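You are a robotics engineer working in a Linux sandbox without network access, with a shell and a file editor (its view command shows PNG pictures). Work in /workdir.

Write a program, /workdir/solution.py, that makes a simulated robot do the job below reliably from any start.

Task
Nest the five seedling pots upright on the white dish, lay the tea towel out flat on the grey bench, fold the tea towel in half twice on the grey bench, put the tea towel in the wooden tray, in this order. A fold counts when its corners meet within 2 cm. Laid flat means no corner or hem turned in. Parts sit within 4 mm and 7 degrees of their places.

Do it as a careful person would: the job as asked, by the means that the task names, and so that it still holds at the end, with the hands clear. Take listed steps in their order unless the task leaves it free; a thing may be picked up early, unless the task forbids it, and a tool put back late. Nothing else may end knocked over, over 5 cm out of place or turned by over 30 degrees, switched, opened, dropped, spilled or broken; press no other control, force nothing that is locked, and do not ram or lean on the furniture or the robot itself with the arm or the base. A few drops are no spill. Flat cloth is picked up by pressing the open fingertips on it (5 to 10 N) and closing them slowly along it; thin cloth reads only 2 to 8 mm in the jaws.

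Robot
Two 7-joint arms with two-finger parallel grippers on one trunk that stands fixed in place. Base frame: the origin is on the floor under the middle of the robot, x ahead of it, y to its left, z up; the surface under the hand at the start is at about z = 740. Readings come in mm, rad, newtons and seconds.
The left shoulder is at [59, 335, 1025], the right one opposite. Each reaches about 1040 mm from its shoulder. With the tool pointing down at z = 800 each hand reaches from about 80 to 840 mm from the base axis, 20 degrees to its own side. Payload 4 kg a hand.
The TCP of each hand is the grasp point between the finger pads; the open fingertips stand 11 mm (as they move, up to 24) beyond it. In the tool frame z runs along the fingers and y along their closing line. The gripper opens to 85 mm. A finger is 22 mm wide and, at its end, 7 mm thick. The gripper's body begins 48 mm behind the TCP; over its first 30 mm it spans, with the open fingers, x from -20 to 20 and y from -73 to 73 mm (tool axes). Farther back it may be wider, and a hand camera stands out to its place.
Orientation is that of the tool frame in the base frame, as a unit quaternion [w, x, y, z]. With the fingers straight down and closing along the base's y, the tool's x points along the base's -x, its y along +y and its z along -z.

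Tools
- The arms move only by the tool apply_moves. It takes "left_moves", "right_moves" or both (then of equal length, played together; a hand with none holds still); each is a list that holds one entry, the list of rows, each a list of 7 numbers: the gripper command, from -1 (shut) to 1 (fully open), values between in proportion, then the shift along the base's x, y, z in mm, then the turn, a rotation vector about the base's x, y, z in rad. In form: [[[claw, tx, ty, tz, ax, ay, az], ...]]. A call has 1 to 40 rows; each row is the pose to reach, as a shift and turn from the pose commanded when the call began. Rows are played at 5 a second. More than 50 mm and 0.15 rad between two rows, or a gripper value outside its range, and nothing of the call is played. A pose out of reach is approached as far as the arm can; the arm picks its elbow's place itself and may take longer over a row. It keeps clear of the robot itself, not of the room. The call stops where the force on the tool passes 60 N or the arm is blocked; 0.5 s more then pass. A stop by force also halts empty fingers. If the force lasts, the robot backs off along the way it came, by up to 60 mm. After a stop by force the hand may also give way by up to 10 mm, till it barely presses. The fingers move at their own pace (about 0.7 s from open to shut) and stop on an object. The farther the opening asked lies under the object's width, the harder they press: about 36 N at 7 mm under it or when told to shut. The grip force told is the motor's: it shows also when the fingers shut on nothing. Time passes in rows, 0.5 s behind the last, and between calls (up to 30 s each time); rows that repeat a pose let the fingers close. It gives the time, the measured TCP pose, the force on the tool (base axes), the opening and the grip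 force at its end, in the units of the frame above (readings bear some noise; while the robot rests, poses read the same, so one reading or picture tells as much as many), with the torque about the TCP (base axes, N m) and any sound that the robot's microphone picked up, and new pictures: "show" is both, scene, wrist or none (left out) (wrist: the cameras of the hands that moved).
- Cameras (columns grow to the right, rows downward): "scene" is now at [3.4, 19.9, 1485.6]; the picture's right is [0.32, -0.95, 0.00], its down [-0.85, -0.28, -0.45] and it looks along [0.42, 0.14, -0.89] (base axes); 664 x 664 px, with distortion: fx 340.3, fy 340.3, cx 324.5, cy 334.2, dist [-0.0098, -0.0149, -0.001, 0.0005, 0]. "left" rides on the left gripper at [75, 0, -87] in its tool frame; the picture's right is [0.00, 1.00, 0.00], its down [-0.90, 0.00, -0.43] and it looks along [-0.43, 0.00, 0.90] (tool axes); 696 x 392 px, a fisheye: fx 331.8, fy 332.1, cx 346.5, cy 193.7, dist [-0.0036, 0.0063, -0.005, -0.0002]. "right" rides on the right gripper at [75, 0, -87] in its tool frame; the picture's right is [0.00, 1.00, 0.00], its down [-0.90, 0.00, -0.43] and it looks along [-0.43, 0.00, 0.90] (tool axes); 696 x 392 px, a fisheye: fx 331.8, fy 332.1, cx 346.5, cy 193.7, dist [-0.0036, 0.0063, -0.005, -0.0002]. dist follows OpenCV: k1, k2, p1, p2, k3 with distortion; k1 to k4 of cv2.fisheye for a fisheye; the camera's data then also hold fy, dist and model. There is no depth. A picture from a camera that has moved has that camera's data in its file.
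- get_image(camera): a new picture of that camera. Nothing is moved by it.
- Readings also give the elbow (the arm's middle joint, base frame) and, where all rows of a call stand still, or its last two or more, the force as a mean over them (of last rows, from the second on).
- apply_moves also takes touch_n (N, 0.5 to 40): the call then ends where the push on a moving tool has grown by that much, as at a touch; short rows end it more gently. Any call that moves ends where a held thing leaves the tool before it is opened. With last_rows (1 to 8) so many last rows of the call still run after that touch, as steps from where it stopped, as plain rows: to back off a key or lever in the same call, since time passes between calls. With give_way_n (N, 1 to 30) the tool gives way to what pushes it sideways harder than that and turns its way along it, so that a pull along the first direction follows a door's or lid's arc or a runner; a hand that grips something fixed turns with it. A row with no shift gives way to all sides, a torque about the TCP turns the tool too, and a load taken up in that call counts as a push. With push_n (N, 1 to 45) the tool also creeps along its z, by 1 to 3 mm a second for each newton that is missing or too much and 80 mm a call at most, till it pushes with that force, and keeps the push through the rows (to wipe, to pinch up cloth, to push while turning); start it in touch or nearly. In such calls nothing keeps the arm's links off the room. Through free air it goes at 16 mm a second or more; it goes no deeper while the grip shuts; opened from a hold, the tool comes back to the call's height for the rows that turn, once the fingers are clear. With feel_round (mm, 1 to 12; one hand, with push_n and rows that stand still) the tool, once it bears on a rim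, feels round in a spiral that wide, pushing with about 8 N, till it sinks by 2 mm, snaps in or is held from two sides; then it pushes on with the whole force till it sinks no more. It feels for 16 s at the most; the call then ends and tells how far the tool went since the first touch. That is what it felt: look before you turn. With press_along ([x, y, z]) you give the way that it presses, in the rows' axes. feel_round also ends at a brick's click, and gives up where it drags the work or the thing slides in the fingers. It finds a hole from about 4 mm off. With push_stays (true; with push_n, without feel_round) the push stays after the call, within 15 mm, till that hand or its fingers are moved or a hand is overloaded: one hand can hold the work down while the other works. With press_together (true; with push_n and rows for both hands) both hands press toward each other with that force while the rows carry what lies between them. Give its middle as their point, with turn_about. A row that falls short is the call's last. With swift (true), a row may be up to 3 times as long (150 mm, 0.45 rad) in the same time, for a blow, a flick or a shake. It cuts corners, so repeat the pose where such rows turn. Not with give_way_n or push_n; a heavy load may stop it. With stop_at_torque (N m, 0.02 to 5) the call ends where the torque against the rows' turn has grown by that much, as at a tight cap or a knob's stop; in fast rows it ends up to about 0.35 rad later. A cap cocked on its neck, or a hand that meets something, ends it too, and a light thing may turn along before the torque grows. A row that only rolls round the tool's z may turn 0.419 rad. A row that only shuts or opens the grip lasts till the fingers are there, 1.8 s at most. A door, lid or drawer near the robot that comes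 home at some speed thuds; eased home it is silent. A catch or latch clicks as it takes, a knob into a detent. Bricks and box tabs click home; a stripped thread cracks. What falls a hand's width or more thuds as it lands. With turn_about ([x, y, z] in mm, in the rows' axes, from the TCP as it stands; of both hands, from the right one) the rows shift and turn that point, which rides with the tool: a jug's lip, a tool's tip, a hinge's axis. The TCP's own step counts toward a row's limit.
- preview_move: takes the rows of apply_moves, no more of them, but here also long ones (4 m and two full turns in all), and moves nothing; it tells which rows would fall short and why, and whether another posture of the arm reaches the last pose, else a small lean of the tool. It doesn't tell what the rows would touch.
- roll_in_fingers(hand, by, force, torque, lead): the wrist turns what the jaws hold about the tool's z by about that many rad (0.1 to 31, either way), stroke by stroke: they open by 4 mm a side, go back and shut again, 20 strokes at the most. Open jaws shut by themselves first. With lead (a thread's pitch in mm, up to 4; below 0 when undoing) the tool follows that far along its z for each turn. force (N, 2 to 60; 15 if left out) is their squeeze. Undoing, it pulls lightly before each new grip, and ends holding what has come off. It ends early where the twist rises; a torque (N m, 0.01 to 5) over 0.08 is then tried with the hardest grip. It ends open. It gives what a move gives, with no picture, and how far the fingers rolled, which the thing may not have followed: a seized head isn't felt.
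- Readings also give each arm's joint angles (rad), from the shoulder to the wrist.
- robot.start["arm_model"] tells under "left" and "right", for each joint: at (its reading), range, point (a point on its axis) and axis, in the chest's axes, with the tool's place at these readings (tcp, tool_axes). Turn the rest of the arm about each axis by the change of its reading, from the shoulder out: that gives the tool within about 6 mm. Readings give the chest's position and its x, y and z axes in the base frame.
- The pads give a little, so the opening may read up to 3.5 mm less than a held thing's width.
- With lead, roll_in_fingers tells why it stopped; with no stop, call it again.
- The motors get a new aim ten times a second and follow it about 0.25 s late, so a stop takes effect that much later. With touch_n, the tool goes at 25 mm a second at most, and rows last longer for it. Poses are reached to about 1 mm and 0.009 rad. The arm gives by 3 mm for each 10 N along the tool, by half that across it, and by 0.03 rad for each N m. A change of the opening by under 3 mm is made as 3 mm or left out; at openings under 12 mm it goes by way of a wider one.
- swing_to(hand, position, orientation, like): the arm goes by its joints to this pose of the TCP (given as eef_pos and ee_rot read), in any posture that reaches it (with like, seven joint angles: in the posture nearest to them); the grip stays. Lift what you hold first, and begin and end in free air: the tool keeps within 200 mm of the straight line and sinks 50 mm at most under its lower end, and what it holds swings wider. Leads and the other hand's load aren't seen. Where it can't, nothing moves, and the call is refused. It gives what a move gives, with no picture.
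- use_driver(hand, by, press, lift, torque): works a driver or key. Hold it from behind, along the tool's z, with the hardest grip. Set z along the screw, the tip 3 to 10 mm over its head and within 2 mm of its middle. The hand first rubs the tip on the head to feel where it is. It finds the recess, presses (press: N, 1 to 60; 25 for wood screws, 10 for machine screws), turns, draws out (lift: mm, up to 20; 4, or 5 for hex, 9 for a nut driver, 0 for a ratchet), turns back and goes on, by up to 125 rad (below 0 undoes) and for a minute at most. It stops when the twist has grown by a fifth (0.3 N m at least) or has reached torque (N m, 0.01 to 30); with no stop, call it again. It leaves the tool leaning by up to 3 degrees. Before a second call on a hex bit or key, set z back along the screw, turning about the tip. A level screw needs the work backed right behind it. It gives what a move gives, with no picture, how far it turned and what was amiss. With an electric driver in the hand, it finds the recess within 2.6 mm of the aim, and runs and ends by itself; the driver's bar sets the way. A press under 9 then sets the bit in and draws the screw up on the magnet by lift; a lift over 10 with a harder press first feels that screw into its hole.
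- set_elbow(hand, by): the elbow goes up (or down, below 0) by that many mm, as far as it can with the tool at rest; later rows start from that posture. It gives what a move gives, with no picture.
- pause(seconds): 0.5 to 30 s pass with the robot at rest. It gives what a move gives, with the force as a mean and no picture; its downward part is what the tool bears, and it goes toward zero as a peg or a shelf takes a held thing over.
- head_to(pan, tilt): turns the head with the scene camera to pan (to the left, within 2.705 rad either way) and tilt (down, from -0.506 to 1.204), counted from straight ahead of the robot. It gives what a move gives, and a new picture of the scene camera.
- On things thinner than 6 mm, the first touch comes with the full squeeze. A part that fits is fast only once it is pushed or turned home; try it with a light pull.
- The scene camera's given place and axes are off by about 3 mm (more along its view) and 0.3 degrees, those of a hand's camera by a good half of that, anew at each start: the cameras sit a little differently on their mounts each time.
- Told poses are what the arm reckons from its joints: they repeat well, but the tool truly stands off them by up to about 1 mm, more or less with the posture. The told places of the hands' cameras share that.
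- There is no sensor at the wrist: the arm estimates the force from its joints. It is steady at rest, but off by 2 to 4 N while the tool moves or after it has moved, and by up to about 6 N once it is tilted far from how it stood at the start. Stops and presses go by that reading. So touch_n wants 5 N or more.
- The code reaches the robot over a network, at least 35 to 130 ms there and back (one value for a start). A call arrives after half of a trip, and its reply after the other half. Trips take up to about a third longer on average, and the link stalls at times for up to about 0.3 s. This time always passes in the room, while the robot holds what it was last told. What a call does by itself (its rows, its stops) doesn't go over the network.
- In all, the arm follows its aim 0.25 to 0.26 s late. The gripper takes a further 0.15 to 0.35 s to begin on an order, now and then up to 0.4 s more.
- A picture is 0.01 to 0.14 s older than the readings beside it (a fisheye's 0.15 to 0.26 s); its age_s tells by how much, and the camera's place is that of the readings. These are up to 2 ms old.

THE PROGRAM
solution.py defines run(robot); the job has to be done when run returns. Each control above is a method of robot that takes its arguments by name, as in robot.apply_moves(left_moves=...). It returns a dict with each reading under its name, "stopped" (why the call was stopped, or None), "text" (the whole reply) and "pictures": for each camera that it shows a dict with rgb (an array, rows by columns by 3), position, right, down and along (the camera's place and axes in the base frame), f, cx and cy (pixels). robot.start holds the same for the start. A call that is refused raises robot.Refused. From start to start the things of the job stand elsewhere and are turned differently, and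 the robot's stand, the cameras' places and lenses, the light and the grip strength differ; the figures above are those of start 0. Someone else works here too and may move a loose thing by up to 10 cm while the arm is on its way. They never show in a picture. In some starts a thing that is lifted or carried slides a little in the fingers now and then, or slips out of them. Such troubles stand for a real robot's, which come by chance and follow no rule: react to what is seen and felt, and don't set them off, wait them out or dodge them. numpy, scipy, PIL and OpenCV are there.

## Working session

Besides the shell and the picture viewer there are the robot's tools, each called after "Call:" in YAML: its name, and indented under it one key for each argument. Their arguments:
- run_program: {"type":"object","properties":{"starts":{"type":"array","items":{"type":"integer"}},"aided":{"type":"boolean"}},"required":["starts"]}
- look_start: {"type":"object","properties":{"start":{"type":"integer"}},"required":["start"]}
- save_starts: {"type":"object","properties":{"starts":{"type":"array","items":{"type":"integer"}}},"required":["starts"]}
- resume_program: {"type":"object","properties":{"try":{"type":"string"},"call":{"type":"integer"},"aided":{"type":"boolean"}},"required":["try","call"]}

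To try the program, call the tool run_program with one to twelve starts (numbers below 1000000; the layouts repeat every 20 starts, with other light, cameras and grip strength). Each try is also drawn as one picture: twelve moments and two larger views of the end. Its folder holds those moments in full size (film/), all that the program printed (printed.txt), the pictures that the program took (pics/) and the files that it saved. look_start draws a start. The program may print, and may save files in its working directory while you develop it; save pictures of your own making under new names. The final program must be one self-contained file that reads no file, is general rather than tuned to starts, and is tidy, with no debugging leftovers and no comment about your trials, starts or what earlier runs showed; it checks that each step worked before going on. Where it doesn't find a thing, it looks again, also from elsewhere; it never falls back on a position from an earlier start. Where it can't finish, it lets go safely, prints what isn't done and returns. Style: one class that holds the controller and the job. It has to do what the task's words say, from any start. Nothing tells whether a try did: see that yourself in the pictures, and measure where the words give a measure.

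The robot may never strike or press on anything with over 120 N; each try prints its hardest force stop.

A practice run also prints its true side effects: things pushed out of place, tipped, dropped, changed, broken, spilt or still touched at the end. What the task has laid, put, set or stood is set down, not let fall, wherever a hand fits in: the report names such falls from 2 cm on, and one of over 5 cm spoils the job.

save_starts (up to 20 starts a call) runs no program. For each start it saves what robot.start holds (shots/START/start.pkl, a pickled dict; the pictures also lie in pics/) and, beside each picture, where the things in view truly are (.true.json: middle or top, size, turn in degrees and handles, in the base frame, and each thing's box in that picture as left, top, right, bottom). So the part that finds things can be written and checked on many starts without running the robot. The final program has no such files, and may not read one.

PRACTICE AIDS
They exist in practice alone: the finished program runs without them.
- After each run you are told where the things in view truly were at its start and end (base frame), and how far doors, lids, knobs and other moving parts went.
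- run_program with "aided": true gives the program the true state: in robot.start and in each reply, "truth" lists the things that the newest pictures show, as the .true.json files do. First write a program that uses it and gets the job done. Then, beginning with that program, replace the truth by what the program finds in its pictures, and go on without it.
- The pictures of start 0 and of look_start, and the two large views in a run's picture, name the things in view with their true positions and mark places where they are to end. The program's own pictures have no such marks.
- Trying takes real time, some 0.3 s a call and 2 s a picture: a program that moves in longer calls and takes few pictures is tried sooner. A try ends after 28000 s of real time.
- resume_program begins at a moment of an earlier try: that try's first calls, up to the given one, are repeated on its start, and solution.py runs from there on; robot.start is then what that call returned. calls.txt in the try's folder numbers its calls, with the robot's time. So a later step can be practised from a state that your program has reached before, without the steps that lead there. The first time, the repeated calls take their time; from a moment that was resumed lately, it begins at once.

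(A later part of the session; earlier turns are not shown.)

```bash
cd /workdir && sed -n 420,800p dev/main.py
```

```text
        goals, legs = {hand: self.state(hand) for hand in ways}, []
        for k in range(max(map(len, ways.values()))):
            points = {hand: way[min(k, len(way) - 1)] for hand, way in ways.items()}
            goals = {hand: np.where(np.isnan(points[hand]), goals[hand], points[hand]) for hand in ways}
            legs.append(goals)
        while legs:
            rows = [{hand: self.state(hand) for hand in ways}]
            while legs and len(rows) <= 34:
                here, there = rows[-1], legs[0]
                change = [abs(there[hand] - here[hand]) for hand in ways]
                count = int(np.ceil(max(max(np.hypot(c[0], c[1]) / step, (c[2] + c[3]) / 0.14, 1) for c in change)))
                fits = min(count, 35 - len(rows))
                rows += [{hand: here[hand] + (there[hand] - here[hand]) * (k + 1) / count for hand in ways}
                         for k in range(fits)]
                if fits == count:
                    legs.pop(0)
            if not self.play(rows + ([] if legs else rows[-1:] * hold), options):
                return False
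            if legs and self.miss(rows[-1]) > 40:
                raise Trouble("a pose is out of reach")
        if not options and self.miss(goals) > 25:
            raise Trouble("a pose is out of reach")
        return True

    def play(self, rows, options):
        moves = {}
        for hand in rows[0]:
            start, facing = tool_frame(rows[0][hand])
            lines = []
            for row in rows[1:]:
                tcp, turn = tool_frame(row[hand])
                claw = np.clip(row[hand][4].real / 42.5 - 1, -1, 1)
                lines.append([float(x) for x in (claw, *(tcp - start), *(turn * facing.inv()).as_rotvec())])
            moves[hand + "_moves"] = [lines]
        try:
            self.now = self.robot.apply_moves(**moves, **options)
        except self.robot.Refused as refusal:
            raise Trouble(f"a move was refused: {refusal}") from refusal
        for hand, last in rows[-1].items():
            self.gap[hand] = last[4].real
            self.yaw[hand] = (self.yaw[hand] + last[2].real) / 2
        stopped = self.now["stopped"] or ""
        if "left the tool" in stopped:
            rest = rows[min(int(re.search(r"\d+", stopped + "1").group()), len(rows) - 1):]
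            return self.move({hand: [row[hand] for row in rest] for hand in rows[0]}, **options)
        return not stopped

    def miss(self, goals):
        return max(np.hypot(*abs(self.state(hand) - goal)[:2]) for hand, goal in goals.items())

    def go(self, hand, *way, **options):
        return self.move({hand: way}, **options)

    def travel(self, ways, **options):
        """A move that nothing should stop."""
        if not self.move(ways, **options):
            raise Trouble(self.now["stopped"])

    def look(self, camera):
        return with_layers(self.robot.get_image(camera=camera)["pictures"][camera])

    def lean_for(self, hand, at, z, toward, lean=0):
        """Adds to a lean the least in one direction with which a hand reaches a place."""
        for angle in sorted(np.arange(-10, 20) * 0.05, key=abs):
            total = lean + angle * toward
            wrist = at - WRIST * np.sin(abs(total)) * unit(total) - SHOULDER[hand]
            if 262 < np.hypot(abs(wrist), z + WRIST * np.cos(abs(total)) - SHOULDER_Z) < 700:
                return total
        raise Trouble("a place is out of reach")

    def over(self, hand, at, z, yaw, gap=np.nan, lean=0):
        """A pose that leans as far as the reach needs, if possible so that its closing line stays level."""
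        with suppress(Trouble):
            return pose(at, z, yaw, self.lean_for(hand, at, z, heading(yaw), lean), gap)
        return self.reaching(hand, at, z, yaw, lean, gap)

    def reaching(self, hand, at, z, yaw, lean, gap=np.nan):
        """A pose that leans further, in line with the arm, where the reach needs it."""
        return pose(at, z, yaw, self.lean_for(hand, at, z, unit(at - SHOULDER[hand]), lean), gap)

    def rise(self, hand, z):
        return pose(z=max(z, self.height(hand)))

    def twisted(self, hand):
        joints = self.now[hand + "_joint angles"]
        return joints[1] < -0.15 or abs(joints[2]) > 1.1 or joints[5] < 0

    def swing(self, hand, like):
        with suppress(self.robot.Refused):
            self.now = self.robot.swing_to(hand=hand, position=self.now[hand + "_eef_pos"],
                                           orientation=self.now[hand + "_ee_rot"], like=like)

    def unwind(self, hand, twist=0.0):
        """Turns a nearly upright upper arm back about its own axis; the hand stays where it is."""
        joints = self.now[hand + "_joint angles"]
        if abs(joints[2] - twist) > 0.4:
            self.swing(hand, [float(np.angle(heading(joints[0] - joints[2] + twist))), abs(joints[1]), twist, *joints[3:]])

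    def park(self, *hands):
        try:
            self.travel({hand: [self.rise(hand, 930), pose(450 + 560j * SIDE[hand], 1000, -1.2 * SIDE[hand], 0, 85)]
                         for hand in hands})
        finally:
            for hand in filter(self.twisted, hands):
                self.swing(hand, REST)

    def locate_tray(self):
        for pan, nod in ((0.1, 1.0), (-0.25, 1.1), (0.4, 0.9)):
            self.now = self.robot.head_to(pan=pan, tilt=nod)
            self.tray = find_tray(self.look("scene"))
            if self.tray:
                return
        for at in (450 - 250j, 450 + 0j):
            self.travel({"right": [self.over("right", at, 1080, INWARD["right"], 85)]}, hold=1)
            self.tray = find_tray(self.look("right"))
            self.park("right")
            if self.tray:
                return
        raise Trouble("the tray does not show")

    # The pots

    def stack_top(self, count):
        return BENCH + DISH_FLOOR + POT_HEIGHT + POT_PITCH * (count - 1)

    def rim(self, pic, layer, guess, z, radius, spread):
        """Fits a rim in a picture of the left hand, allowing for how its camera sits."""
        centre, z, share = fit_rim(pic, layer, guess, z, radius, spread)
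        return centre - self.skew * heading(self.yaw["left"]), z, share

    def overview(self, around):
        self.travel({"left": [self.rise("left", 900), self.over("left", around - 20j, 1050, -np.pi / 2, 85)]}, hold=1)
        return self.look("left")

    def locate_dish(self):
        """Finds the dish from two opposite sides, which also shows how far off the camera sits."""
        self.now = self.robot.head_to(pan=0.25, tilt=1.0)
        pots = find_pots(self.look("scene"), BENCH + POT_HEIGHT)
        around = np.mean(pots) if pots else 450 + 450j
        for shift in (80, 100 - 120j, 100 + 120j, -60):
            pic = self.overview(around + shift)
            self.dish, score = find_dish(pic, around, 300)
            if score > 0.7:
                break
        else:
            raise Trouble("the dish does not show")
        self.edge = find_edge(pic, camera_place(pic))
        self.skew, seen = 0, []
        for yaw in (-np.pi / 2, np.pi / 2):
            self.travel({"left": [pose(self.dish - 50 * heading(yaw), 850, yaw, 0)]}, hold=2)
            pic = self.look("left")
            self.dish, _ = find_dish(pic, self.dish, 110)
            seen.append(self.rim(pic, "light", self.dish, BENCH + DISH_HEIGHT, DISH_RADIUS, 2.6)[0])
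        if abs(seen[1] - seen[0]) < 12:
            self.dish, self.skew = np.mean(seen), (seen[1] - seen[0]) / 2j

    def locate_stack(self, pic):
        """Follows the dish if it has been moved, and counts the pots on it by the height of the top rim."""
        if self.nested:
            top = self.stack_top(self.nested)
            fits = [self.rim(pic, "red", pot, top, POT_RADIUS, 2.2) for pot in find_pots(pic, top) if abs(pot - self.dish) < 110]
            fits = [fit for fit in fits if fit[2] > 0.6 and fit[1] < self.height("left") - 10]
            if not fits:
                raise Trouble("the stack does not show")
            centre, z, _ = min(fits, key=lambda fit: abs(fit[0] - self.dish) + 3 * abs(fit[1] - top))
            self.nested = int(np.clip(round((z - self.stack_top(0)) / POT_PITCH), 1, POTS))
        else:
            centre, score = find_dish(pic, self.dish, 110)
            if score < 0.6:
                raise Trouble("the dish does not show")
            centre = self.rim(pic, "light", centre, BENCH + DISH_HEIGHT, DISH_RADIUS, 2.6)[0]
        if abs(centre - self.dish) > 6:
            self.dish = centre

    def loose_pots(self, pic):
        pots = [pot for pot in find_pots(pic, BENCH + POT_HEIGHT) if abs(pot - self.dish) > 55]
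        return sorted(pots, key=lambda pot: abs(pot - self.dish))

    def nest_pots(self):
        self.locate_dish()
        pots = []
        for attempt in range(4 * POTS):
            try:
                if self.nested == POTS:
                    self.travel({"left": [pose(self.dish - 55 * heading(self.yaw["left"]), self.stack_top(POTS) + 50)]}, hold=1)
                    self.locate_stack(self.look("left"))
                    if self.nested == POTS:
                        return
                if not pots:
                    pots = self.loose_pots(self.overview(self.dish - 70 + 50j + (attempt > 0) * 110 * heading(attempt)))
                if pots:
                    self.set_pot(self.take_pot(pots.pop(0), pots))
            except Trouble as trouble:
                print("Trying a pot again:", trouble)
                pots = []
        raise Trouble("not all pots could be nested")

    def take_pot(self, pot, others):
        others = np.array([*others, self.dish])

        def room(yaw):
            fingers = pot + heading(yaw) * np.array([11 + 48j, -11 + 48j, 11 - 48j, -11 - 48j])
            return min(abs(fingers[:, None] - others).min(), POT_RADIUS + 22) - abs(yaw)

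        yaw = max(np.linspace(-np.pi / 2, np.pi / 2, 13), key=room)
        rim = BENCH + POT_HEIGHT
        clear = max(rim, self.stack_top(self.nested)) + 25
        self.travel({"left": [self.rise("left", clear), self.over("left", pot, clear, yaw, 74), pose(z=rim + 35)]}, hold=1)
        pic = self.look("left")
        near = [seen for seen in find_pots(pic, rim) if abs(seen - pot) < 25]
        if not near:
            raise Trouble("the pot has moved")
        pot, z, share = self.rim(pic, "red", near[0], rim, POT_RADIUS, 1.8)
        if share < 0.6 or abs(z - rim) > 12:
            self.stand_up(pic, near[0], others)
            raise Trouble("the pot was not upright")
        self.travel({"left": [self.over("left", pot, rim + 8, yaw)]})
        self.go("left", pose(pot, rim - 17), step=5, touch_n=8)
        if self.height("left") < rim - 12:
            self.go("left", pose(gap=52))
        if not self.has_pot():
            self.go("left", pose(gap=74))
            raise Trouble("the pot was missed")
        return yaw

    def stand_up(self, pic, pot, others):
        """Takes a lying pot by its collar with the hand leaning, and tips it upright onto a free spot."""
        collar, mouth, share = fit_lying_pot(pic, pot)
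        if share < 0.94:
            return
        clear = self.stack_top(POTS) + 40
        mouth = (mouth + 2.3) % (2 * np.pi) - 2.3

        def grip(at, z, yaw, lean, beyond):
            return pose(at + beyond * np.sin(lean) * heading(yaw), z - beyond * np.cos(lean), yaw, lean * heading(yaw))

        z, lean = BENCH + LYING_COLLAR, -0.4
        self.travel({"left": [pose(z=clear), pose(collar, clear, mouth, 0, 78), grip(collar, z, mouth, lean, -45)]})
        self.go("left", grip(collar, z, mouth, lean, 12), step=5, touch_n=10)
        self.go("left", pose(gap=52))
        if not self.has_pot():
            self.go("left", pose(gap=78))
            return
        spots = (self.dish + grid(-230, -30, 40, 170, 10.0)).ravel()
        spots = spots[abs(spots + 300j - SHOULDER["left"]) < 680]
        spot = spots[abs(spots[:, None] - others).min(1).argmax()]
        z, yaw = BENCH + POT_HEIGHT - 8.5, -np.pi / 2
        self.travel({"left": [pose(z=clear), grip(spot, clear + 12, yaw, lean, 12),
                              grip(spot, clear, yaw, lean + LYING_TILT, 12), grip(spot, z + 15, yaw, lean + LYING_TILT, 12)]})
        self.go("left", pose(z=self.height("left") - 18), step=3, touch_n=5)
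        self.go("left", pose(gap=76))
        self.travel({"left": [grip(spot, z, yaw, lean + LYING_TILT, -50), pose(z=clear)]}, step=25)

    def has_pot(self):
        return 54.5 < self.opening("left") < 62

    def set_pot(self, yaw):
        carry = max(self.stack_top(self.nested), BENCH + POT_HEIGHT) + POT_HEIGHT - 3
        self.travel({"left": [pose(z=carry), pose(self.dish - 55 * heading(yaw), carry, yaw, 0)]}, hold=1)
        self.locate_stack(self.look("left"))
        if not self.has_pot():
            raise Trouble("the pot slipped out")
        seat = self.stack_top(self.nested + 1) - 17
        self.travel({"left": [pose(self.dish, carry, yaw, 0)]})
        self.go("left", pose(self.dish, seat - 4, yaw, 0), step=5, touch_n=5)
        self.go("left", pose(gap=72))
        self.travel({"left": [pose(z=seat + 45)]})
        self.nested += 1

    # Holding cloth

    def press(self, spots, gap, push=9.0, layers=1):
        """Presses the fingertips on the cloth; spots holds a place, a yaw and a lean for each hand."""
        touch = np.interp(gap, [0, 30, 45, 60, 85], [1.5, 1, -0.5, -3.7, -12]) + BENCH + 2.5 * layers
        self.travel({hand: [self.over(hand, at, touch + z, yaw, gap, lean) for z in (45, 5)]
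                     for hand, (at, yaw, lean) in spots.items()})
        self.bear_down(spots, push)

    def bear_down(self, hands, push):
        for _ in range(4):
            self.move({hand: [pose()] for hand in hands}, hold=2, push_n=push)
            if all(self.now[hand + "_contact_force"][2] > push - 3 for hand in hands):
                return

    def pinch(self, spots, gap, push=9.0, layers=1):
        self.press(spots, gap, push, layers)
        self.move({hand: [pose(gap=0)] for hand in spots}, push_n=push)

    def holds(self, hand):
        return self.opening(hand) > 1.1

    def carry(self, ways, **options):
        self.travel(ways, **options)
        if not all(map(self.holds, ways)):
            raise Trouble("the towel slipped out")

    def pair(self, middle, half, z, lean=0, slope=0, shy=0):
        """Poses of both hands side by side, their cameras toward each other; the left one may shy from the pots."""
        step, rise = 1j * half * np.cos(slope), half * np.sin(slope)
        return [self.reaching("left", middle + step, z + rise, INWARD["left"], lean + 1j * shy),
                self.reaching("right", middle - step, z - rise, INWARD["right"], lean)]

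    def carry_pairs(self, pairs, **options):
        self.carry(dict(zip(HANDS, zip(*pairs))), **options)

    # Laying the towel flat

    def grab_heap(self, hand):
        """Pinches the towel and lifts it; by one layer if possible, so that it falls open."""
        cells = grid(self.edge, 760, -450, 700, 3.0)
        spots = cells[sample(self.look("scene"), "blue", level(BENCH + 20)(cells)) > 0.5]
        if not len(spots):
            raise Trouble("the towel does not show")
        for shift, gap in ((0, 34), (25 + 25j, 30), (-25 - 25j, 34), (0, 60)):
            at = spots[abs(spots - spots.mean() - shift).argmin()]
            *above, low = (self.over(hand, at, z, INWARD[hand] / 2, gap)
                           for z in (min(self.height(hand), 930), 830, BENCH - 8))
            self.travel({hand: above})
            self.go(hand, low, step=5, touch_n=5)
            self.move({hand: [pose(gap=0)]}, push_n=7)
            if gap == 60 or self.holds(hand) and self.opening(hand) < 3.1:
                return self.lift(hand)
            self.go(hand, pose(z=self.height(hand) + 12), pose(gap=gap), pose(z=830), hold=1)

    def lift(self, hand):
        self.carry({hand: [pose(z=950), pose(z=1150, lean=0.7 * unit(self.place(hand) - SHOULDER[hand]))]}, step=35)

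    def aloft(self, holder, z, bearing=1.2):
        yaw = -bearing * SIDE[holder]
        return pose(FOOT, z, yaw, 1.5 * heading(yaw))

    def hoist(self, holder, z, bearing=1.2):
        self.carry({holder: [self.aloft(holder, z, bearing)]}, step=35)
        self.unwind(holder)

    def find_tip(self, holder, facing):
        """Lowers the hanging towel in steps before the other hand's camera, till its lowest tip is located."""
        taker = OTHER[holder]
        self.travel({taker: [pose(FOOT - 170 * facing, 935, np.angle(facing), 1.58 * facing, 85)]}, hold=8)
        pic = self.look(taker)
        plane, cells = upright(FOOT, 1j * facing), grid(-180, 180, 850, 1050, 1.5)
        outlines, heights = [], []
        for z in range(1570, 1000, -40):
            self.carry({holder: [pose(FOOT, z)]}, step=20, hold=2)
            before, pic = pic, self.look(taker)
            outlines.append(hanging_outline(before, pic, plane, cells))
            heights.append(self.height(holder))
            tip = lowest_tip(outlines[-3:], heights[-3:], pic["position"], plane, cells) if len(heights) > 2 else None
            if tip is not None and 890 < tip[2] < 1030:
                return complex(*tip[:2]), tip[2]
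            if outlines[-1].min() < 865:
                break
        return None

    def take_lowest(self, holder):
        """Hangs the towel from one hand and takes its lowest corner with the other; gives the length between."""
        taker = OTHER[holder]
        for above, below in ((1.2, 1.3), (0.4, 1.5), (0.8, 1.2), (0.1, 1.4)):
            if above != 1.2:
                self.carry({holder: [pose(z=1580)]}, step=35)
            self.hoist(holder, 1610, above)
            facing = heading(-below * SIDE[taker])
            tip = self.find_tip(holder, facing)
            if tip is None:
                continue
            at, z = tip[0], tip[1] + 21
            self.travel({taker: [pose(at - 90 * facing, z), pose(at + 22 * facing, z)]}, step=30)
            self.go(taker, pose(gap=0))
            if self.holds(taker):
                self.go(holder, pose(z=min(self.height(holder) + 110, 1615)), step=5, touch_n=5)
                top = self.height(holder)
                dip = [self.over(holder, FOOT, top - 15, -turn * SIDE[holder]) for turn in (above, 1.2) if above != 1.2 and top < 1450]
                self.carry({holder: [*dip, self.aloft(holder, top - 15)], taker: [pose()]})
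                return np.hypot(abs(self.place(taker) - FOOT), top - self.height(taker))
            self.go(taker, pose(gap=85))
            self.travel({taker: [pose(at - 120 * facing)]})
        raise Trouble("the towel's lowest corner could not be taken")

    def hand_over(self, holder, length):
        """Brings the lower hand over the upper one, which lets go where the towel falls clear of the bench."""
        taker, side = OTHER[holder], 1j * SIDE[holder]
```

```bash
cd /workdir && sed -n 800,1200p dev/main.py
```

```text
        taker, side = OTHER[holder], 1j * SIDE[holder]
        low, high = self.height(taker), 1420
        self.carry({holder: [pose(FOOT + 100 * side, low + 0.8 * length), pose(z=high - 0.45 * length)],
                    taker: [pose(FOOT - 60 * side, low + 0.1 * length), pose(z=high)]}, step=35)
        self.go(holder, pose(gap=85))
        self.travel({holder: [pose(FOOT + 200 * side)]})
        if self.twisted(holder):
            self.park(holder)

    def take_diagonal(self):
        """Passes the towel from hand to hand till they hold opposite corners; gives the length between."""
        holder = "left"
        self.grab_heap(holder)
        for turn in range(5):
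            length = self.take_lowest(holder)
            if turn and length > 558 - 12 * turn:
                return length
            if turn > 1 and length < 420:
                break
            self.hand_over(holder, length)
            holder = OTHER[holder]
        raise Trouble("the towel does not hang open")

    def lay_diagonal(self, length, free):
        """Lays the towel down from two opposite corners, so that the other two stick out; one hand lets go.

        Gives the place where the corner that shares a hem with the left one is expected.
        """
        half = length / 2 - 12
        y = 1j * (min(self.dish.imag + 5, {"left": 470, "right": 360}[free]) - half)

        def both(x, z, left, right):
            return [self.reaching("left", x + y + 1j * half, z, -1.1, -1j * left),
                    self.reaching("right", x + y - 1j * half, z, np.pi / 2, 1j * right)]

        self.carry_pairs([both(540, 1130, 0.2, 0.4)], step=35, hold=2)
        self.carry_pairs([both(590, 1090, 0.2, 0.4), both(460, 1000, 0.2, 0.3), both(350, 900, 0.3, 0.2),
                          both(260, 800, 0.35, 0)], step=28)
        peak = self.place("left") + 163 - 160j
        self.go(free, pose(z=785))
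        self.go(free, pose(gap=60))
        self.travel({free: [pose(self.place(free) + 50j * SIDE[free], 850), pose(z=930, gap=0)]})
        return peak

    def take_peak(self, hand, length):
        """Exchanges a hand's grip on the hanging towel for a neat one, on a corner that sticks out."""
        for attempt in range(3):
            peak = self.lay_diagonal(self.retake(hand) if attempt else length, hand)
            self.travel({hand: [self.reaching(hand, peak - 3 - 18j, 950, 1.5 * np.pi - PEAK, 0)]}, hold=1)
            with suppress(Trouble):
                corner = find_corner(self.look(hand), peak, -1, -PEAK + np.arange(-6, 7) * 0.08, 100, 16, 0.9)
                if corner.out:
                    spot = corner.at + corner.axis * (TAIL - 26j)
                    self.pinch({hand: (spot, np.angle(-corner.axis) + np.pi / 2, 0)}, 2 * TAIL + 5)
                    if self.holds(hand):
                        return
        raise Trouble("no corner of the towel sticks out")

    def retake(self, hand):
        """Lets one hand go, lifts the towel by the other and takes its lowest corner again."""
        self.withdraw(hand)
        self.lift(OTHER[hand])
        length = self.take_lowest(OTHER[hand])
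        if length < 480:
            raise Trouble("the towel does not hang open")
        return length

    def room(self):
        """From where to where the bench is free between tray and dish."""
        centre, axis, length, width = self.tray
        return centre.imag + abs(axis.imag) * length / 2 + abs(axis.real) * width / 2, self.dish.imag - DISH_RADIUS

    def lane(self):
        return 1j * (np.mean(self.room()) - 5)

    def hang(self):
        """Lifts the towel by two corners of a hem and draws that hem straight; gives half the hands' distance."""
        y = self.lane()
        self.carry({hand: [pose(z=self.height(hand) + 90)] for hand in HANDS}, step=30)
        self.carry_pairs([self.pair(450 + y - 20j, 125, 1030, 0.1), self.pair(540 + y, 125, 1290, 1.0)], step=35)
        wide = self.pair(540 + y, 175, 1290, 1.0)
        self.move({hand: [end] for hand, end in zip(HANDS, wide)}, step=5, touch_n=5)
        return abs(self.place("left") - self.place("right")) / 2 - 5

    def spread(self):
        """Lays the hanging towel down toward the robot, its free hem trailing."""
        half, y = self.hang(), self.lane()
        self.carry_pairs([self.pair(730 + y, half, 1290, 1.25)], step=22, hold=3)
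        way = [(720, 1225, 1.2), (615, 1168, 0.9), (450, 1030, 0.4), (310, 870, 0), (self.edge + 25, 765, 0)]
        self.carry_pairs([self.pair(x + y, half, z, lean) for x, z, lean in way], step=22)
        self.move({hand: [pose(gap=60)] for hand in HANDS})
        self.travel({hand: [pose(self.place(hand) - 10, 790), pose(z=850)] for hand in HANDS}, step=20)
        if any(map(self.twisted, HANDS)):
            self.park(*HANDS)
        self.unwind("right", -0.3)

    def slide(self, starts, middle):
        """Slides the towel under the shut fingertips, till they are side by side about a middle."""
        self.press({hand: (starts[hand], 0, 0) for hand in HANDS}, 0, push=6)
        half = abs(starts["left"] - starts["right"]) / 2 + 1
        goals = {hand: middle + 1j * SIDE[hand] * half for hand in HANDS}
        self.move({hand: [pose(at, lean=self.lean_for(hand, at, BENCH, unit(at - SHOULDER[hand])))] for hand, at in goals.items()},
                  step=10, push_n=6)
        self.travel({hand: [pose(z=800)] for hand in HANDS}, step=20)

    def view_sides(self, x, z):
        """Pictures of the towel's two long edges, each with the place where that edge is expected."""
        places = {hand: x + self.lane() + 135j * SIDE[hand] for hand in HANDS}
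        self.travel({hand: [self.rise(hand, 890), self.over(hand, at, z, INWARD[hand], 85)] for hand, at in places.items()}, hold=1)
        return {hand: (self.look(hand), at) for hand, at in places.items()}

    def smooth(self):
        """Lets the near hem fall open over the bench's edge, then draws the towel back by its far hem."""
        y = self.lane()
        self.slide({hand: self.edge + 145 + y + 105j * SIDE[hand] for hand in HANDS}, self.edge + 25 + y)
        corners = {}
        for hand, (pic, guess) in self.view_sides(self.edge + 310, 900).items():
            with suppress(Trouble):
                corners[hand] = find_corner(pic, guess, SIDE[hand], np.pi + np.arange(-6, 7) * 0.07, 120)
        if not corners:
            raise Trouble("the towel's far hem does not show")
        hem = max(HEM[corner.white] for corner in corners.values())
        starts = {hand: at + axis * (HEM[white] - hem + 18 + 62j * SIDE[hand]) for hand, (at, axis, white, _) in corners.items()}
        if len(starts) < 2 or not side_by_side(starts["left"], starts["right"], WIDTH - 124):
            hand = max(starts, key=lambda hand: (corners[hand].out, SIDE[hand] * (starts[hand] - y).imag))
            starts[hand] += 20j * SIDE[hand]
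            starts[OTHER[hand]] = starts[hand] - 175j * SIDE[hand]
            y += 40j * SIDE[hand]
        self.slide(starts, self.edge + 24 + LENGTH - 18 + y)

    def find_hems(self):
        """The corners of the far hem and of the near one."""
        views = self.view_sides(self.edge + 18 + LENGTH / 2, 960)
        return [{hand: find_corner(pic, middle + way * 220, way * SIDE[hand], np.angle(-way) + np.arange(-7, 8) * 0.06, 100)
                 for hand, (pic, middle) in views.items()} for way in (1, -1)]

    def flatten(self):
        self.take_peak("left", self.take_diagonal())
        self.take_peak("right", self.retake("right"))
        self.spread()
        self.smooth()
        hems = self.find_hems()
        if not lies_flat(*hems):
            raise Trouble("the towel does not lie flat")
        return hems

    # Folding

    def fold_once(self, hems):
        """Lifts the towel by the middles of its long edges and lays it down doubled; gives the crease's middle."""
        far, near = ({hand: corner.at for hand, corner in hem.items()} for hem in hems)
        axis = unit(sum(far.values()) - sum(near.values()))
        middle = np.mean([*far.values(), *near.values()])
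        half = abs(far["left"] + near["left"] - far["right"] - near["right"]) / 4 - 22
        shy = np.clip((95 + middle.imag + half - self.dish.imag) / 130, 0, 0.3)
        self.pinch({hand: (middle + 1j * SIDE[hand] * half * axis, INWARD[hand] + np.angle(axis), 1j * axis * shy * (hand == "left"))
                    for hand in HANDS}, 50)
        low, high = self.room()
        y = 1j * min(max(230, low + WIDTH / 2 + 15), high - WIDTH / 2 - 18)
        self.carry({hand: [pose(z=BENCH + 100)] for hand in HANDS}, step=20)
        self.carry_pairs([self.pair(at, half, z, shy=shy) for at, z in ((middle, 1010), (540 + y, 1050))], step=25)
        self.carry_pairs([self.pair(540 + y, half, 1050, slope=slope, shy=shy) for slope in SWAY], step=25, hold=2)
        self.carry_pairs([self.pair(690 + y, half, 990, 0.6, shy=shy)], step=25, hold=3)
        way = [(660, 970, 0.6), (570, 952, 0.5), (470, 920, 0.3), (330, 770, 0.1), (305, 750, 0.1)]
        self.carry_pairs([self.pair(x + y, half, z, lean, shy=shy) for x, z, lean in way], step=20)
        self.move({hand: [pose(gap=40)] for hand in HANDS})
        self.travel({hand: [pose(self.place(hand) - 10, 790), pose(z=850)] for hand in HANDS}, step=25)
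        return 290 + y

    def check(self, good, complaint):
        if not good:
            raise Trouble(complaint)

    def survey_half(self, crease, white):
        """Checks the first fold; gives the places for both hands on the line midway between the long edges."""
        self.travel({hand: [self.rise(hand, 900), self.over(hand, crease + 150 + 205j * SIDE[hand], 915, INWARD[hand], 85)]
                     for hand in HANDS}, hold=1)
        reach = {}
        for hand in HANDS:
            pic, side = self.look(hand), SIDE[hand]
            edge = crease + 0.5j * side * WIDTH
            first = edge + FOLDED_LENGTH - HEM[white]
            window = (-30, 200, *sorted((-30 * side, 70 * side)))
            end, _, quality = find_stripes(pic, level(BENCH + 5), 5, side * WIDTH, window, first - 85 - 20j * side, 24,
                                           np.pi + np.arange(-3, 4) * 0.04)
            self.check(quality > 0.7 and abs((end - first).real) < 7, "the first fold is not in the middle")
            reach[hand] = stripe_reach(pic, BENCH + 4, edge, 1, 1j * side)
        self.check(abs(reach["left"] + reach["right"] - 7).max() < 12, "the corners of the first fold do not meet")
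        near, far = 0.5j * (reach["left"] - reach["right"])
        return {"left": crease + FOLDED_LENGTH - 28 + far, "right": crease + 24 + near}

    def in_line(self, middle, half, z, axis, lean=0):
        """Poses of both hands on a line that points away from the robot, the left hand farther off.

        The right hand does not lean back under the left arm.
        """
        leans = {"left": 1j * lean - 0.1, "right": 1j * max(lean, 0) + 0.1}
        return [self.reaching(hand, middle + SIDE[hand] * half * axis, z, np.angle(axis), axis * leans[hand]) for hand in HANDS]

    def enter_line(self, places, axis, gap, lean=0):
        """Brings the hands over two places, one behind the other; gives the spots at which to press."""
        self.unwind("left", -0.3)
        self.travel({"right": [self.rise("right", 900), pose(places["right"] - 220j + 20, 900, np.angle(axis), 0.1 * axis, gap)],
                     "left": [self.rise("left", 900), pose(places["left"] + 20 * axis, 900, np.angle(axis), -0.1 * axis, gap)]})
        return {hand: (at, np.angle(axis), axis * (1j * lean - 0.1 * SIDE[hand])) for hand, at in places.items()}

    def leave_line(self, way):
        """Lifts the open hands off the cloth and takes them apart; the right one stays near."""
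        states = {hand: self.state(hand) for hand in HANDS}
        self.travel({hand: [pose(at + way, 800), self.reaching(hand, at + way, 880, yaw, lean)]
                     for hand, (at, _, yaw, lean, _) in states.items()}, step=25)
        self.travel({"right": [pose(self.place("right") - 180j + 20)], "left": [pose(z=930)]})
        self.travel({"left": [pose(self.place("left") + 200j + 30)]})
        self.park("left")

    PUSH, LEAN = 9.0, 1.0

    def fold_again(self, places):
        """Lifts the doubled towel by its middle line and lays it down beside the tray; gives its middle and axis."""
        middle, span = (places["left"] + places["right"]) / 2, places["left"] - places["right"]
        axis, half = unit(span), abs(span) / 2
        self.pinch(self.enter_line(places, axis, 80), 80, self.PUSH, layers=2)
        for _ in range(2):
            if self.opening("left") > 7.1:
                self.move({"left": [pose(gap=80)]}, push_n=self.PUSH)
                self.bear_down(["left"], self.PUSH)
                self.move({"left": [pose(gap=0)]}, push_n=self.PUSH)
        L = self.LEAN
        lift = [self.in_line(middle + 1j * y, half, z, axis, L * lean) for y, z, lean in ((0, 790, 0), (10, 860, 0.45), (20, 915, 0.8))]
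        centre, along, _, width = self.tray
        axis = heading(0.65 * np.angle(along))
        end = centre + 1j * along * (width / 2 + 12) + 90j * axis
        self.carry_pairs([*lift, self.in_line(end + 225j * axis, half, 902, axis, L)], step=20, hold=4)
        way = [(205, 880, L), (140, 865, L), (85, 842, min(L, 0.85)), (20, 775, 0.55), (0, 757, 0.5)]
        self.carry_pairs([self.in_line(end + 1j * axis * y, half, z, axis, lean) for y, z, lean in way], step=16)
        self.move({hand: [pose(gap=30)] for hand in HANDS})
        self.travel({hand: [pose(self.place(hand) - 45j * axis)] for hand in HANDS}, step=12)
        self.leave_line(-5j)
        return end + 50j * axis, axis

    def survey_quarter(self, middle, axis, white, z):
        """Checks the twice folded towel; gives the middle of its crease and its long axis."""
        view = self.over("right", middle + axis * (30 + 5j), 950, np.angle(1j * axis), 85, 0.25j * axis)
        self.travel({"right": [self.rise("right", 900), view]}, hold=1)
        pic = self.look("right")
        window = (-30, 225, -20, FOLDED_WIDTH + 20)
        guess = middle + axis * (FOLDED_LENGTH / 2 - HEM[white] - 97.5)
        end, back, quality = find_stripes(pic, level(z), 5, FOLDED_WIDTH, window, guess, 45, np.angle(-axis) + np.arange(-4, 5) * 0.05)
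        self.check(quality > 0.65, "the towel's top layer is out of shape")
        axis = -back
        start = end + back * (FOLDED_LENGTH - HEM[white] + 0.5j * FOLDED_WIDTH)
        left, right = (stripe_reach(pic, z - 4, start + 0.5j * way * FOLDED_WIDTH * axis, axis, 1j * way * axis) for way in (1, -1))
        self.check(abs(left + right - 2).max() < 12, "the corners of the second fold do not meet")
        near, far = start - 1j * axis * (FOLDED_WIDTH / 2 + right) + axis * np.array([30, FOLDED_LENGTH - 55])
        axis = unit(far - near)
        return near + axis * (FOLDED_LENGTH / 2 - 30), axis

    def stroke(self, crease, axis):
        """Holds the crease down with the right hand and strokes the top layer smooth with the left, at both ends."""
        yaw, leans = np.angle(axis), {"left": (-0.2 - 0.42j) * axis, "right": 0.45j * axis}

        def at(hand, x, y, z):
            return self.over(hand, crease + axis * complex(x, y), z, yaw, 0, leans[hand])

        self.travel({"right": [at("right", -88, -30, 880)], "left": [at("left", -88, 200, 880)]})
        for x in (-88, 96):
            self.travel({hand: [at(hand, x, y, z) for z in (800, BENCH + 18)] for hand, y in (("right", 20), ("left", 64))})
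            self.bear_down(HANDS, 6)
            self.move({"right": [pose()]}, hold=4, push_n=20, push_stays=True)
            self.go("left", pose(self.place("left") + 75j * axis), step=10, push_n=5)
            self.travel({"left": [pose(z=800)]}, step=20)
            self.travel({"right": [pose(z=800)]}, step=20)
        self.travel({"left": [at("left", 96, 200, 930)]})
        self.park("left")

    def square_up(self, crease, axis):
        """Slides the towel across the tray, till the side of the tray lines its open edges up."""
        centre, along, *_ = self.tray
        at = crease + axis * (45 + 32j)
        way = along * 1j * (-50 - ((crease + 96 * axis - centre) / along).imag)
        self.travel({"right": [self.over("right", at, z, np.angle(1j * axis), 85) for z in (820, BENCH + 12)]})
        self.bear_down(["right"], 8)
        self.go("right", pose(self.place("right") + way), step=6, push_n=8)
        self.travel({"right": [pose(z=800)]}, step=20)

    def stow(self, crease, axis):
        """Takes the folded towel by its crease and draws it over the rim into the tray.

        One finger of each hand holds the cloth down, and the other sweeps the crease up to it.
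        """
        gap, push, half = 64, 14, 96
        at = crease + 1j * axis * (gap - 9)
        self.press(self.enter_line({hand: at + axis * (half * SIDE[hand] - 0.5j * gap) for hand in HANDS}, axis, gap, 0.07), gap, push, 2)
        gaps = [*range(gap - 11, 8, -11), 0]
        self.move({hand: [pose(self.place(hand) + 0.5j * axis * (gap - now), gap=now) for now in gaps] for hand in HANDS}, hold=3, push_n=push)
        centre, along, *_ = self.tray
        way = [(160, 795, -0.3), (60, 795, -0.3), (10, 778, -0.2), (-25, 761, -0.05), (-45, 757, 0)]
        self.carry_pairs([self.in_line(centre + 1j * along * y, half, z, along, lean) for y, z, lean in way], step=10, hold=2)
        self.move({hand: [pose(self.place(hand) - 0.5j * along * gap, gap=gap) for gap in (14, 24, 34, 44, 54)] for hand in HANDS}, hold=3)
        self.leave_line(0)

    # The whole job

    def let_go(self):
        """Sets down whatever cloth is held and takes the hands clear."""
        self.now = self.robot.pause(seconds=0.5)
        holding = [hand for hand in HANDS if self.gap[hand] < 1 and self.holds(hand) and self.height(hand) > BENCH + 60]
        holder = max(holding, key=self.height, default=None)
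        others = sorted(set(HANDS) - {holder}, key=lambda hand: -SIDE[hand] * self.place(hand).imag)
        with suppress(Trouble):
            self.move({hand: [pose(gap=70)] for hand in others})
        for hand in others:
            self.withdraw(hand)
        if holder:
            with suppress(Trouble):
                y, yaw = self.lane(), INWARD[holder] / 2
                self.hoist(holder, max(self.height(holder), 1400))
                self.travel({holder: [pose(FOOT + y), self.reaching(holder, 520 + y, 1150, yaw, 0.6 * heading(yaw)),
                                      self.over(holder, 480 + y, 950, yaw), self.over(holder, 400 + y, 785, yaw)]}, step=30)
            self.withdraw(holder)

    def withdraw(self, hand):
        for _ in range(3):
            with suppress(Trouble):
                self.go(hand, pose(gap=85))
                return self.park(hand)

    def fold_and_stow(self):
        self.locate_tray()
        hems = self.flatten()
        white = hems[0]["left"].white
        folded = self.fold_again(self.survey_half(self.fold_once(hems), white))
        folded = self.survey_quarter(*folded, white, BENCH + 11)
        self.park(*HANDS)
        self.locate_tray()
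        self.stow(*folded)
        self.survey_quarter(*self.tray[:2], white, BENCH + 17)

    def handle_towel(self):
        for _ in range(20):
            try:
                return self.fold_and_stow()
            except Trouble as trouble:
                print("Starting the towel again:", trouble)
                self.let_go()
        raise Trouble("the towel could not be folded")

    def work(self):
        self.park(*HANDS)
        self.nest_pots()
        self.park("left")
        self.handle_towel()
        self.park(*HANDS)


def run(robot):
    Job(robot).work()
```

```bash
cd /workdir && cat dev/wrap.py && cat dev/x15.py && cat dev/build.py && cat dev/dry.py
```

```text
# ---------------------------------------------------------------- development harness
import inspect, json, pickle, time, traceback

LAYOUTS = @LAYOUTS@
T0 = time.time()
LOG = open("log.txt", "w")


def rnd(v):
    if isinstance(v, (tuple, list)):
        return "(" + ", ".join(rnd(x) for x in v) + ")"
    if isinstance(v, np.ndarray):
        return rnd(v.tolist()) if v.ndim else rnd(v.item())
    if isinstance(v, complex):
        return f"{v.real:.1f}{v.imag:+.1f}j" if abs(v) > 1.01 or v == 0 else f"<{np.degrees(np.angle(v)):.1f}"
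    if isinstance(v, (float, np.floating)):
        return f"{v:.2f}" if abs(v) < 10 else f"{v:.1f}"
    return str(v)[:60]


def log(*a):
    print(*a, file=LOG, flush=True)


def traced(f):
    def g(*a, **k):
        out = f(*a, **k)
        log("     ", f.__name__, "->", rnd(out))
        return out
    return g


for _n in @TRACED@:
    if _n in globals():
        globals()[_n] = traced(globals()[_n])


def where():
    skip = ("where", "play", "move", "go", "travel", "carry", "carry_pairs", "look", "g", "<dictcomp>", "<listcomp>", "<genexpr>", "overview", "pinch", "<lambda>", "press", "press_in_line")
    f = inspect.currentframe()
    while f.f_code.co_name in skip:
        f = f.f_back
    return f"{f.f_code.co_name}_{f.f_lineno}"


class Counter:
    def __init__(self, robot):
        self.robot, self.start, self.Refused, self.n = robot, robot.start, robot.Refused, 0

    def __getattr__(self, name):
        def call(**k):
            self.n += 1
            return getattr(self.robot, name)(**k)
        return call


def staged(name):
    def g(self, *a):
        log(f"== {name}{rnd(a)[:40]} after call {self.robot.n}")
        return getattr(Job, name)(self, *a)
    return g


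class Dev(Job):
    def __init__(self, robot):
        super().__init__(Counter(robot))
        self.layout = LAYOUTS[min(LAYOUTS, key=lambda k: abs(np.array(k) - robot.start["left_eef_pos"][:2]).sum())]
        self.shots, self.calls, self.truth = 0, 0, []

    def play(self, rows, options):
        try:
            ok = super().play(rows, options)
        except Trouble as t:
            log("TROUBLE", where(), t, self.now.get("stopped"))
            raise
        s = self.now
        log(f"{s['time_s']:.0f}s/{time.time()-T0:.0f} {where()}", *[
            f"| {h[0]} {rnd(self.place(h))} z{self.height(h):.1f} F{s[h+'_contact_force']} gap {s[h+'_finger_gap']} gf {s[h+'_finger_force']:.0f} J{np.round(s[h+'_joint angles'],1).tolist()}".replace(", ", ",")
            + (f" MISS {self.miss({h: rows[-1][h]}):.0f}" if self.miss({h: rows[-1][h]}) > 8 and not options else "")
            for h in rows[0]], ("STOP " + s["stopped"][:90]) if s["stopped"] else "")
        return ok

    def look(self, camera):
        r = self.robot.get_image(camera=camera)
        pic = r["pictures"][camera]
        self.shots += 1
        self.truth = r.get("truth") or []
        name = f"s{self.shots:03d}_{where()}_{camera}"
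        keep = {k: v for k, v in self.now.items() if k not in ("pictures", "text", "arm_model", "truth")}
        pickle.dump({"pic": pic, "truth": self.truth, "state": keep}, open(name + ".pkl", "wb"))
        t = [t for t in self.truth if t["name"] == "tea towel"]
        if t:
            self.own = np.array(t[0]["own_corners"])
        log("   ", name, *([np.array(t[0]["own_corners"]).astype(int).tolist(), "open", t[0].get("lies_open")] if t and "pot" not in name else []))
        return with_layers(pic)

@EXTRA@

for _n in @STAGES@:
    if hasattr(Job, _n) and _n not in vars(Dev):
        setattr(Dev, _n, staged(_n))
RESUME = @RESUME@


def run(robot):
    job = Dev(robot)
    try:
        key = min(RESUME, key=lambda k: abs(np.array(k) - [*robot.start["left_eef_pos"], *robot.start["right_eef_pos"]]).sum()) if RESUME and robot.start["time_s"] > 0 else None
        if key:
            name, args, state, job.robot.n = pickle.loads(RESUME[key])
            vars(job).update(state)
            log("resumed at", name, job.robot.n, "time", robot.start["time_s"])
            job.resumed(name, args)
        else:
            job.work()
    except Exception:
        log(traceback.format_exc())
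        print(traceback.format_exc()[-300:])
        job.look("scene")
    ORDER = [0, 2, 3, 4, 9, 10, 12, 13, 14, 17, 1, 8, 5, 11, 15, 19, 6, 7, 16, 18]
    index = property(lambda s: s.ORDER.index(s.layout) + s.folds)
    folds = 0
    watch = DRY = False
    LAST = 660

    def c(self):
        return self.own[:, 0] + 1j * self.own[:, 1]

    def nest_pots(self):
        self.locate_dish()

    def stow(self, *a):
        log("== stow")
        Job.stow(self, *a)

    def check(self, good, complaint):
        f = __import__("sys")._getframe(1).f_locals
        log("CHECK", good, complaint, *[f"{k} {rnd(list(f[k].values()) if isinstance(f[k], dict) else f[k])}" for k in ("quality", "end", "first", "reach", "left", "right") if k in f])

    def let_go(self):
        log("== let_go", traceback.format_exc().splitlines()[-1])
        self.watch, self.order = False, []
        Job.let_go(self)
        if self.now["time_s"] > self.LAST:
            raise RuntimeError("enough")

    def fold_and_stow(self):
        Job.fold_and_stow(self)
        if not self.DRY:
            raise Trouble("done")

    def fold_once(self, hems):
        log("== fold_once")
        self.watch = True
        self.folds += 1
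        return Job.fold_once(self, hems)

    def survey_half(self, crease, white):
        log("== survey_half")
        places = Job.survey_half(self, crease, white)
        c = self.c()
        top, bottom = (sorted(k, key=lambda i: c[i].imag) for k in (([1, 2], [0, 3]) if white else ([0, 3], [1, 2])))
        self.order = [top[1], bottom[1], bottom[0], top[0]]
        top, bottom = list(c[top]), list(c[bottom])
        log("RES1", white, rnd(np.array(top) - bottom), "top", rnd(top), "pinch off", rnd(places["left"].imag - c.imag.mean()))
        if abs(np.array(top) - bottom).max() > 40:
            raise Trouble("bad first fold")
        return places

    def pinch(self, spots, gap, push=9.0, layers=1):
        if layers == 1:
            return Job.pinch(self, spots, gap, push, layers)
        before = self.c()[self.order]
        Job.pinch(self, spots, gap, push, layers)
        self.look("left")
        log("SHUT2", gap, self.opening("left"), self.opening("right"), "moved", rnd(self.c()[self.order] - before))

    def res(self, tag, look="scene"):
        if look:
            self.look(look)
        c = self.c()[self.order]
        if tag.startswith("RES"):
            self.c0 = c[0]
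        log(tag, "spread", rnd(abs(c[:, None] - c).max()), rnd(np.round((c - c[0]) / self.axis)[1:]), "z", self.own[self.order, 2].astype(int),
            "top moved", rnd(np.round((c[0] - self.c0) / self.axis)))
        return abs(c[:, None] - c).max()

    PUSH = property(lambda s: (9.0, 15.0)[s.index // 2 % 2])
    LEAN = property(lambda s: (1.0, 0.7)[s.index % 2])

    def carry_pairs(self, pairs, **k):
        Job.carry_pairs(self, pairs, **k)
        if k.get("hold") == 4:
            self.look("scene")
            c = self.c()[self.order]
            log("HANG lean", self.LEAN, "push", self.PUSH, self.opening("left"), self.opening("right"), rnd(c[1:] - c[0]), self.own[self.order, 2].astype(int))

    def survey_quarter(self, middle, axis, white, z):
        stage = "RES2" if z < 755 else "RES3"
        log("== survey_quarter", stage)
        out = Job.survey_quarter(self, middle, axis, white, z)
        self.axis = axis
        if self.res(stage, None) > 90 and not self.DRY:
            raise Trouble("bad second fold")
        act = self.stroke if stage == "RES2" else self.square_up
        if stage == "RES2":
            log("crease off", rnd((out[0] - middle) / axis), rnd(out[1] / axis))
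            out = middle + axis * (4 - 90j), axis
        act(*out)
        out = Job.survey_quarter(self, middle, axis, white, z)
        if self.res(stage + " " + act.__name__, None) > 45 and not self.DRY:
            raise Trouble("bad second fold")
        return out
import sys,pickle
# build.py extra.py [stage files...]
L={tuple(pickle.load(open(f'/workdir/shots/{s}/start.pkl','rb'))['left_eef_pos'][:2]):s for s in range(20)}
extra=open('/workdir/dev/'+sys.argv[1]).read() if len(sys.argv)>1 else ''
R={}
for f in sys.argv[2:]:
    b=open(f,'rb').read(); R[pickle.loads(b)[2]['key']]=b
w=open('/workdir/dev/wrap.py').read().replace('@LAYOUTS@',repr(L)).replace('@EXTRA@',extra).replace('@RESUME@',repr(R))
w=w.replace('@TRACED@',repr(['fit_lying_pot','find_stripes','find_corner','lowest_tip','find_edge','find_tray']))
w=w.replace('@STAGES@',repr(['nest_pots','grab_heap','take_lowest','lay_diagonal','take_peak','spread','smooth','find_hems','fold_once','fold_again','stow','let_go']))
src=open('/workdir/dev/main.py').read()+w
compile(src,'s','exec'); open('/workdir/solution.py','w').write(src)
"""Kinematic dry run with stubbed vision: catches Python errors, reach problems and arm clashes."""
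import sys,json,pickle,inspect; sys.path.insert(0,'dev')
import numpy as np, main, geo
from main import *
def seg(a,b,c,d):
    t=np.linspace(0,1,12)[:,None]; return np.linalg.norm((a+t*(b-a))[:,None]-(c+t*(d-c))[None],axis=2).min()
class Fake:
    class Refused(Exception): pass
    def __init__(s,S):
        s.start=S; s.q={h:np.array(S[h+'_joint angles']) for h in HANDS}; s.gap={h:85 for h in HANDS}; s.t=0; s.said={}
        s.cmd={h:geo.fk(h,s.q[h])[:2] for h in HANDS}; s.start=dict(S,**s.read())
    def read(s):
        o={'stopped':None,'time_s':s.t}
        for h in HANDS:
            P,R=s.cmd[h]; x,y,z,w=Rotation.from_matrix(R).as_quat()
            o.update({h+'_eef_pos':P,h+'_ee_rot':[w,x,y,z],h+'_finger_gap':max(3,s.gap[h]),h+'_contact_force':[0,0,12],h+'_joint angles':list(s.q[h]),h+'_finger_force':0})
        return o
    def say(s,kind,v):
        f=[x for x in inspect.stack() if x.function not in ('say','apply_moves','play','move','go','travel','carry','carry_pairs','press','pinch','bear_down','slide','shut','arc','stroke')][0]
        k=(f.function,f.lineno,kind); s.said[k]=max(s.said.get(k,-1e9),round(v,2))
    def apply_moves(s,left_moves=None,right_moves=None,**k):
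        mv={h:m[0] for h,m in zip(HANDS,(left_moves,right_moves)) if m}
        base=dict(s.cmd); n=len(list(mv.values())[0]); assert n<=40
        for h,m in mv.items():
            m=np.array([[0]*7]+m); assert np.linalg.norm(np.diff(m[:,1:4],axis=0),axis=1).max()<=50
            r=Rotation.from_rotvec(m[:,4:]); assert (r[1:]*r[:-1].inv()).magnitude().max()<=0.15
        for i in range(n):
            for h,m in mv.items():
                p=base[h][0]+m[i][1:4]; r=Rotation.from_rotvec(m[i][4:])*Rotation.from_matrix(base[h][1])
                q=s.q[h].copy(); q[2]*=0.9
                s.q[h],e,er=geo.ik(h,p,r,q,40); s.cmd[h]=p,r.as_matrix(); s.gap[h]=(m[i][0]+1)*42.5
                if e>2 or er>0.02: s.say(h+' short',e+100*er)
            C={}
            for h in HANDS:
                P,R,pts,_=geo.fk(h,s.q[h])
                C[h]=[(pts[1],pts[3],50),(pts[3],pts[5],47),(pts[5],P-R[:,2]*100,47),(P-R[:,2]*100,P+R[:,2]*15,22),(P-R[:,2]*110+R[:,0]*30,P-R[:,2]*100+R[:,0]*80,28),(P-R[:,2]*150,P-R[:,2]*150-R[:,0]*55,28)]
            N=['upper','fore','wrist','fingers','camera','back']
            d,i1,i2=min((seg(a,b,c,e)-r1-r2,i1,i2) for i1,(a,b,r1) in enumerate(C['left']) for i2,(c,e,r2) in enumerate(C['right']))
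            if d<20: s.say(f'clash {N[i1]}/{N[i2]}',-d)
            for h in HANDS:
                d=min(seg(a,b,np.array([3,10,740.]),np.array([3,20,1520.]))-r-50 for a,b,r in C[h])
                if d<0: s.say('trunk',-d)
                if s.stack is not None:
                    d=min(seg(a,b,s.stack-[0,0,100],s.stack)-r-29 for a,b,r in C[h])
                    if d<30: s.say('stack',-d)
        s.t+=n*.2+.5
        return s.read()
    stack=None
    def head_to(s,**k): return s.read()
    def swing_to(s,hand,like,**k):
        P,R=s.cmd[hand]; s.q[hand]=geo.ik(hand,P,Rotation.from_matrix(R),like)[0]; s.say('swing '+hand,1); return s.read()
    def pause(s,**k): return s.read()
    def get_image(s,camera): return s.start
DX,DY=0,0
def go(n):
    S=pickle.load(open(f'shots/{n}/start.pkl','rb'))
    T=json.load(open(f'shots/{n}/pics/000_left.true.json'))['things']+json.load(open(f'shots/{n}/pics/000_scene.true.json'))['things']
    pots=list({complex(*t['centre'][:2]) for t in T if t['name']=='seedling pot'}); dish=[complex(*t['centre'][:2]) for t in T if t['name']=='white dish'][0]
    main.find_pots=lambda pic,z:list(pots); main.find_dish=lambda *a:(dish,1); main.fit_rim=lambda pic,l,g,z,*a:(g,z,1)
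    def fs(pic,plane,count,width,window,guess,reach,angles):
        ax=heading(np.mean(angles)); return guess-ax*complex(window[0]+window[1],window[2]+window[3])/2,ax,1
    main.find_stripes=fs; main.hanging_outline=lambda *a:np.array([900.]); main.lowest_tip=lambda *a:np.array([540+DX,DY,950.])
    def fc(pic,guess,side,bearings,reach,span=60,least=0):
        ax=heading(np.mean(bearings)); return Corner(guess-ax*(26+35j*side),ax,bool(ax.real>0),True)
    main.stripe_reach=lambda *a:np.array([1.,1.]); main.find_corner=fc; main.find_edge=lambda *a:181.
    tr=[t for t in T if t['name']=='wooden tray'][0]; ax=heading(np.radians(tr['yaw'])); ax=ax if abs(ax.real)>.7 else 1j*ax
    main.find_tray=lambda p:(complex(*tr['centre'][:2]),ax*np.sign(ax.real),315,235)
    R=Fake(S)
    ns=dict(vars(main),log=lambda *a:0,rnd=str,traceback=__import__('traceback'))
    exec('class X(Job):\n    pass\n'+(open('dev/'+EXTRA).read() if EXTRA else ''),ns)
    class D(ns['X']):
        layout=n; own=np.array([[500,40,741],[500,45,741],[500,380,741],[500,385,741.]]); truth=[dict(name='tea towel',corners=[[280,50,741],[520,50,741],[280,230,741],[520,230,741]])]
        DRY=True
        def let_go(s):
            import traceback; traceback.print_exc(); raise SystemExit
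        def survey_half(s,m,w):
            y=m.imag; s.own=np.array([[620,y-172,741],[615,y-177,741],[615,y+167,741],[620,y+172,741.]])
            return ns['X'].survey_half(s,m,w)
        def take_lowest(s,h): Job.take_lowest(s,h); return 570
        def has_pot(s): return True
        def locate_stack(s,pic): pass
        def flatten(s): R.stack=np.array([dish.real,dish.imag,850]); return Job.flatten(s)
    D(R).work()
    print(n,'time',round(R.t)); 
    for k,v in R.said.items(): print('   ',k,v)
EXTRA=sys.argv[1] if not sys.argv[1].isdigit() else ''
for n in sys.argv[1+bool(EXTRA):]: go(int(n))
```

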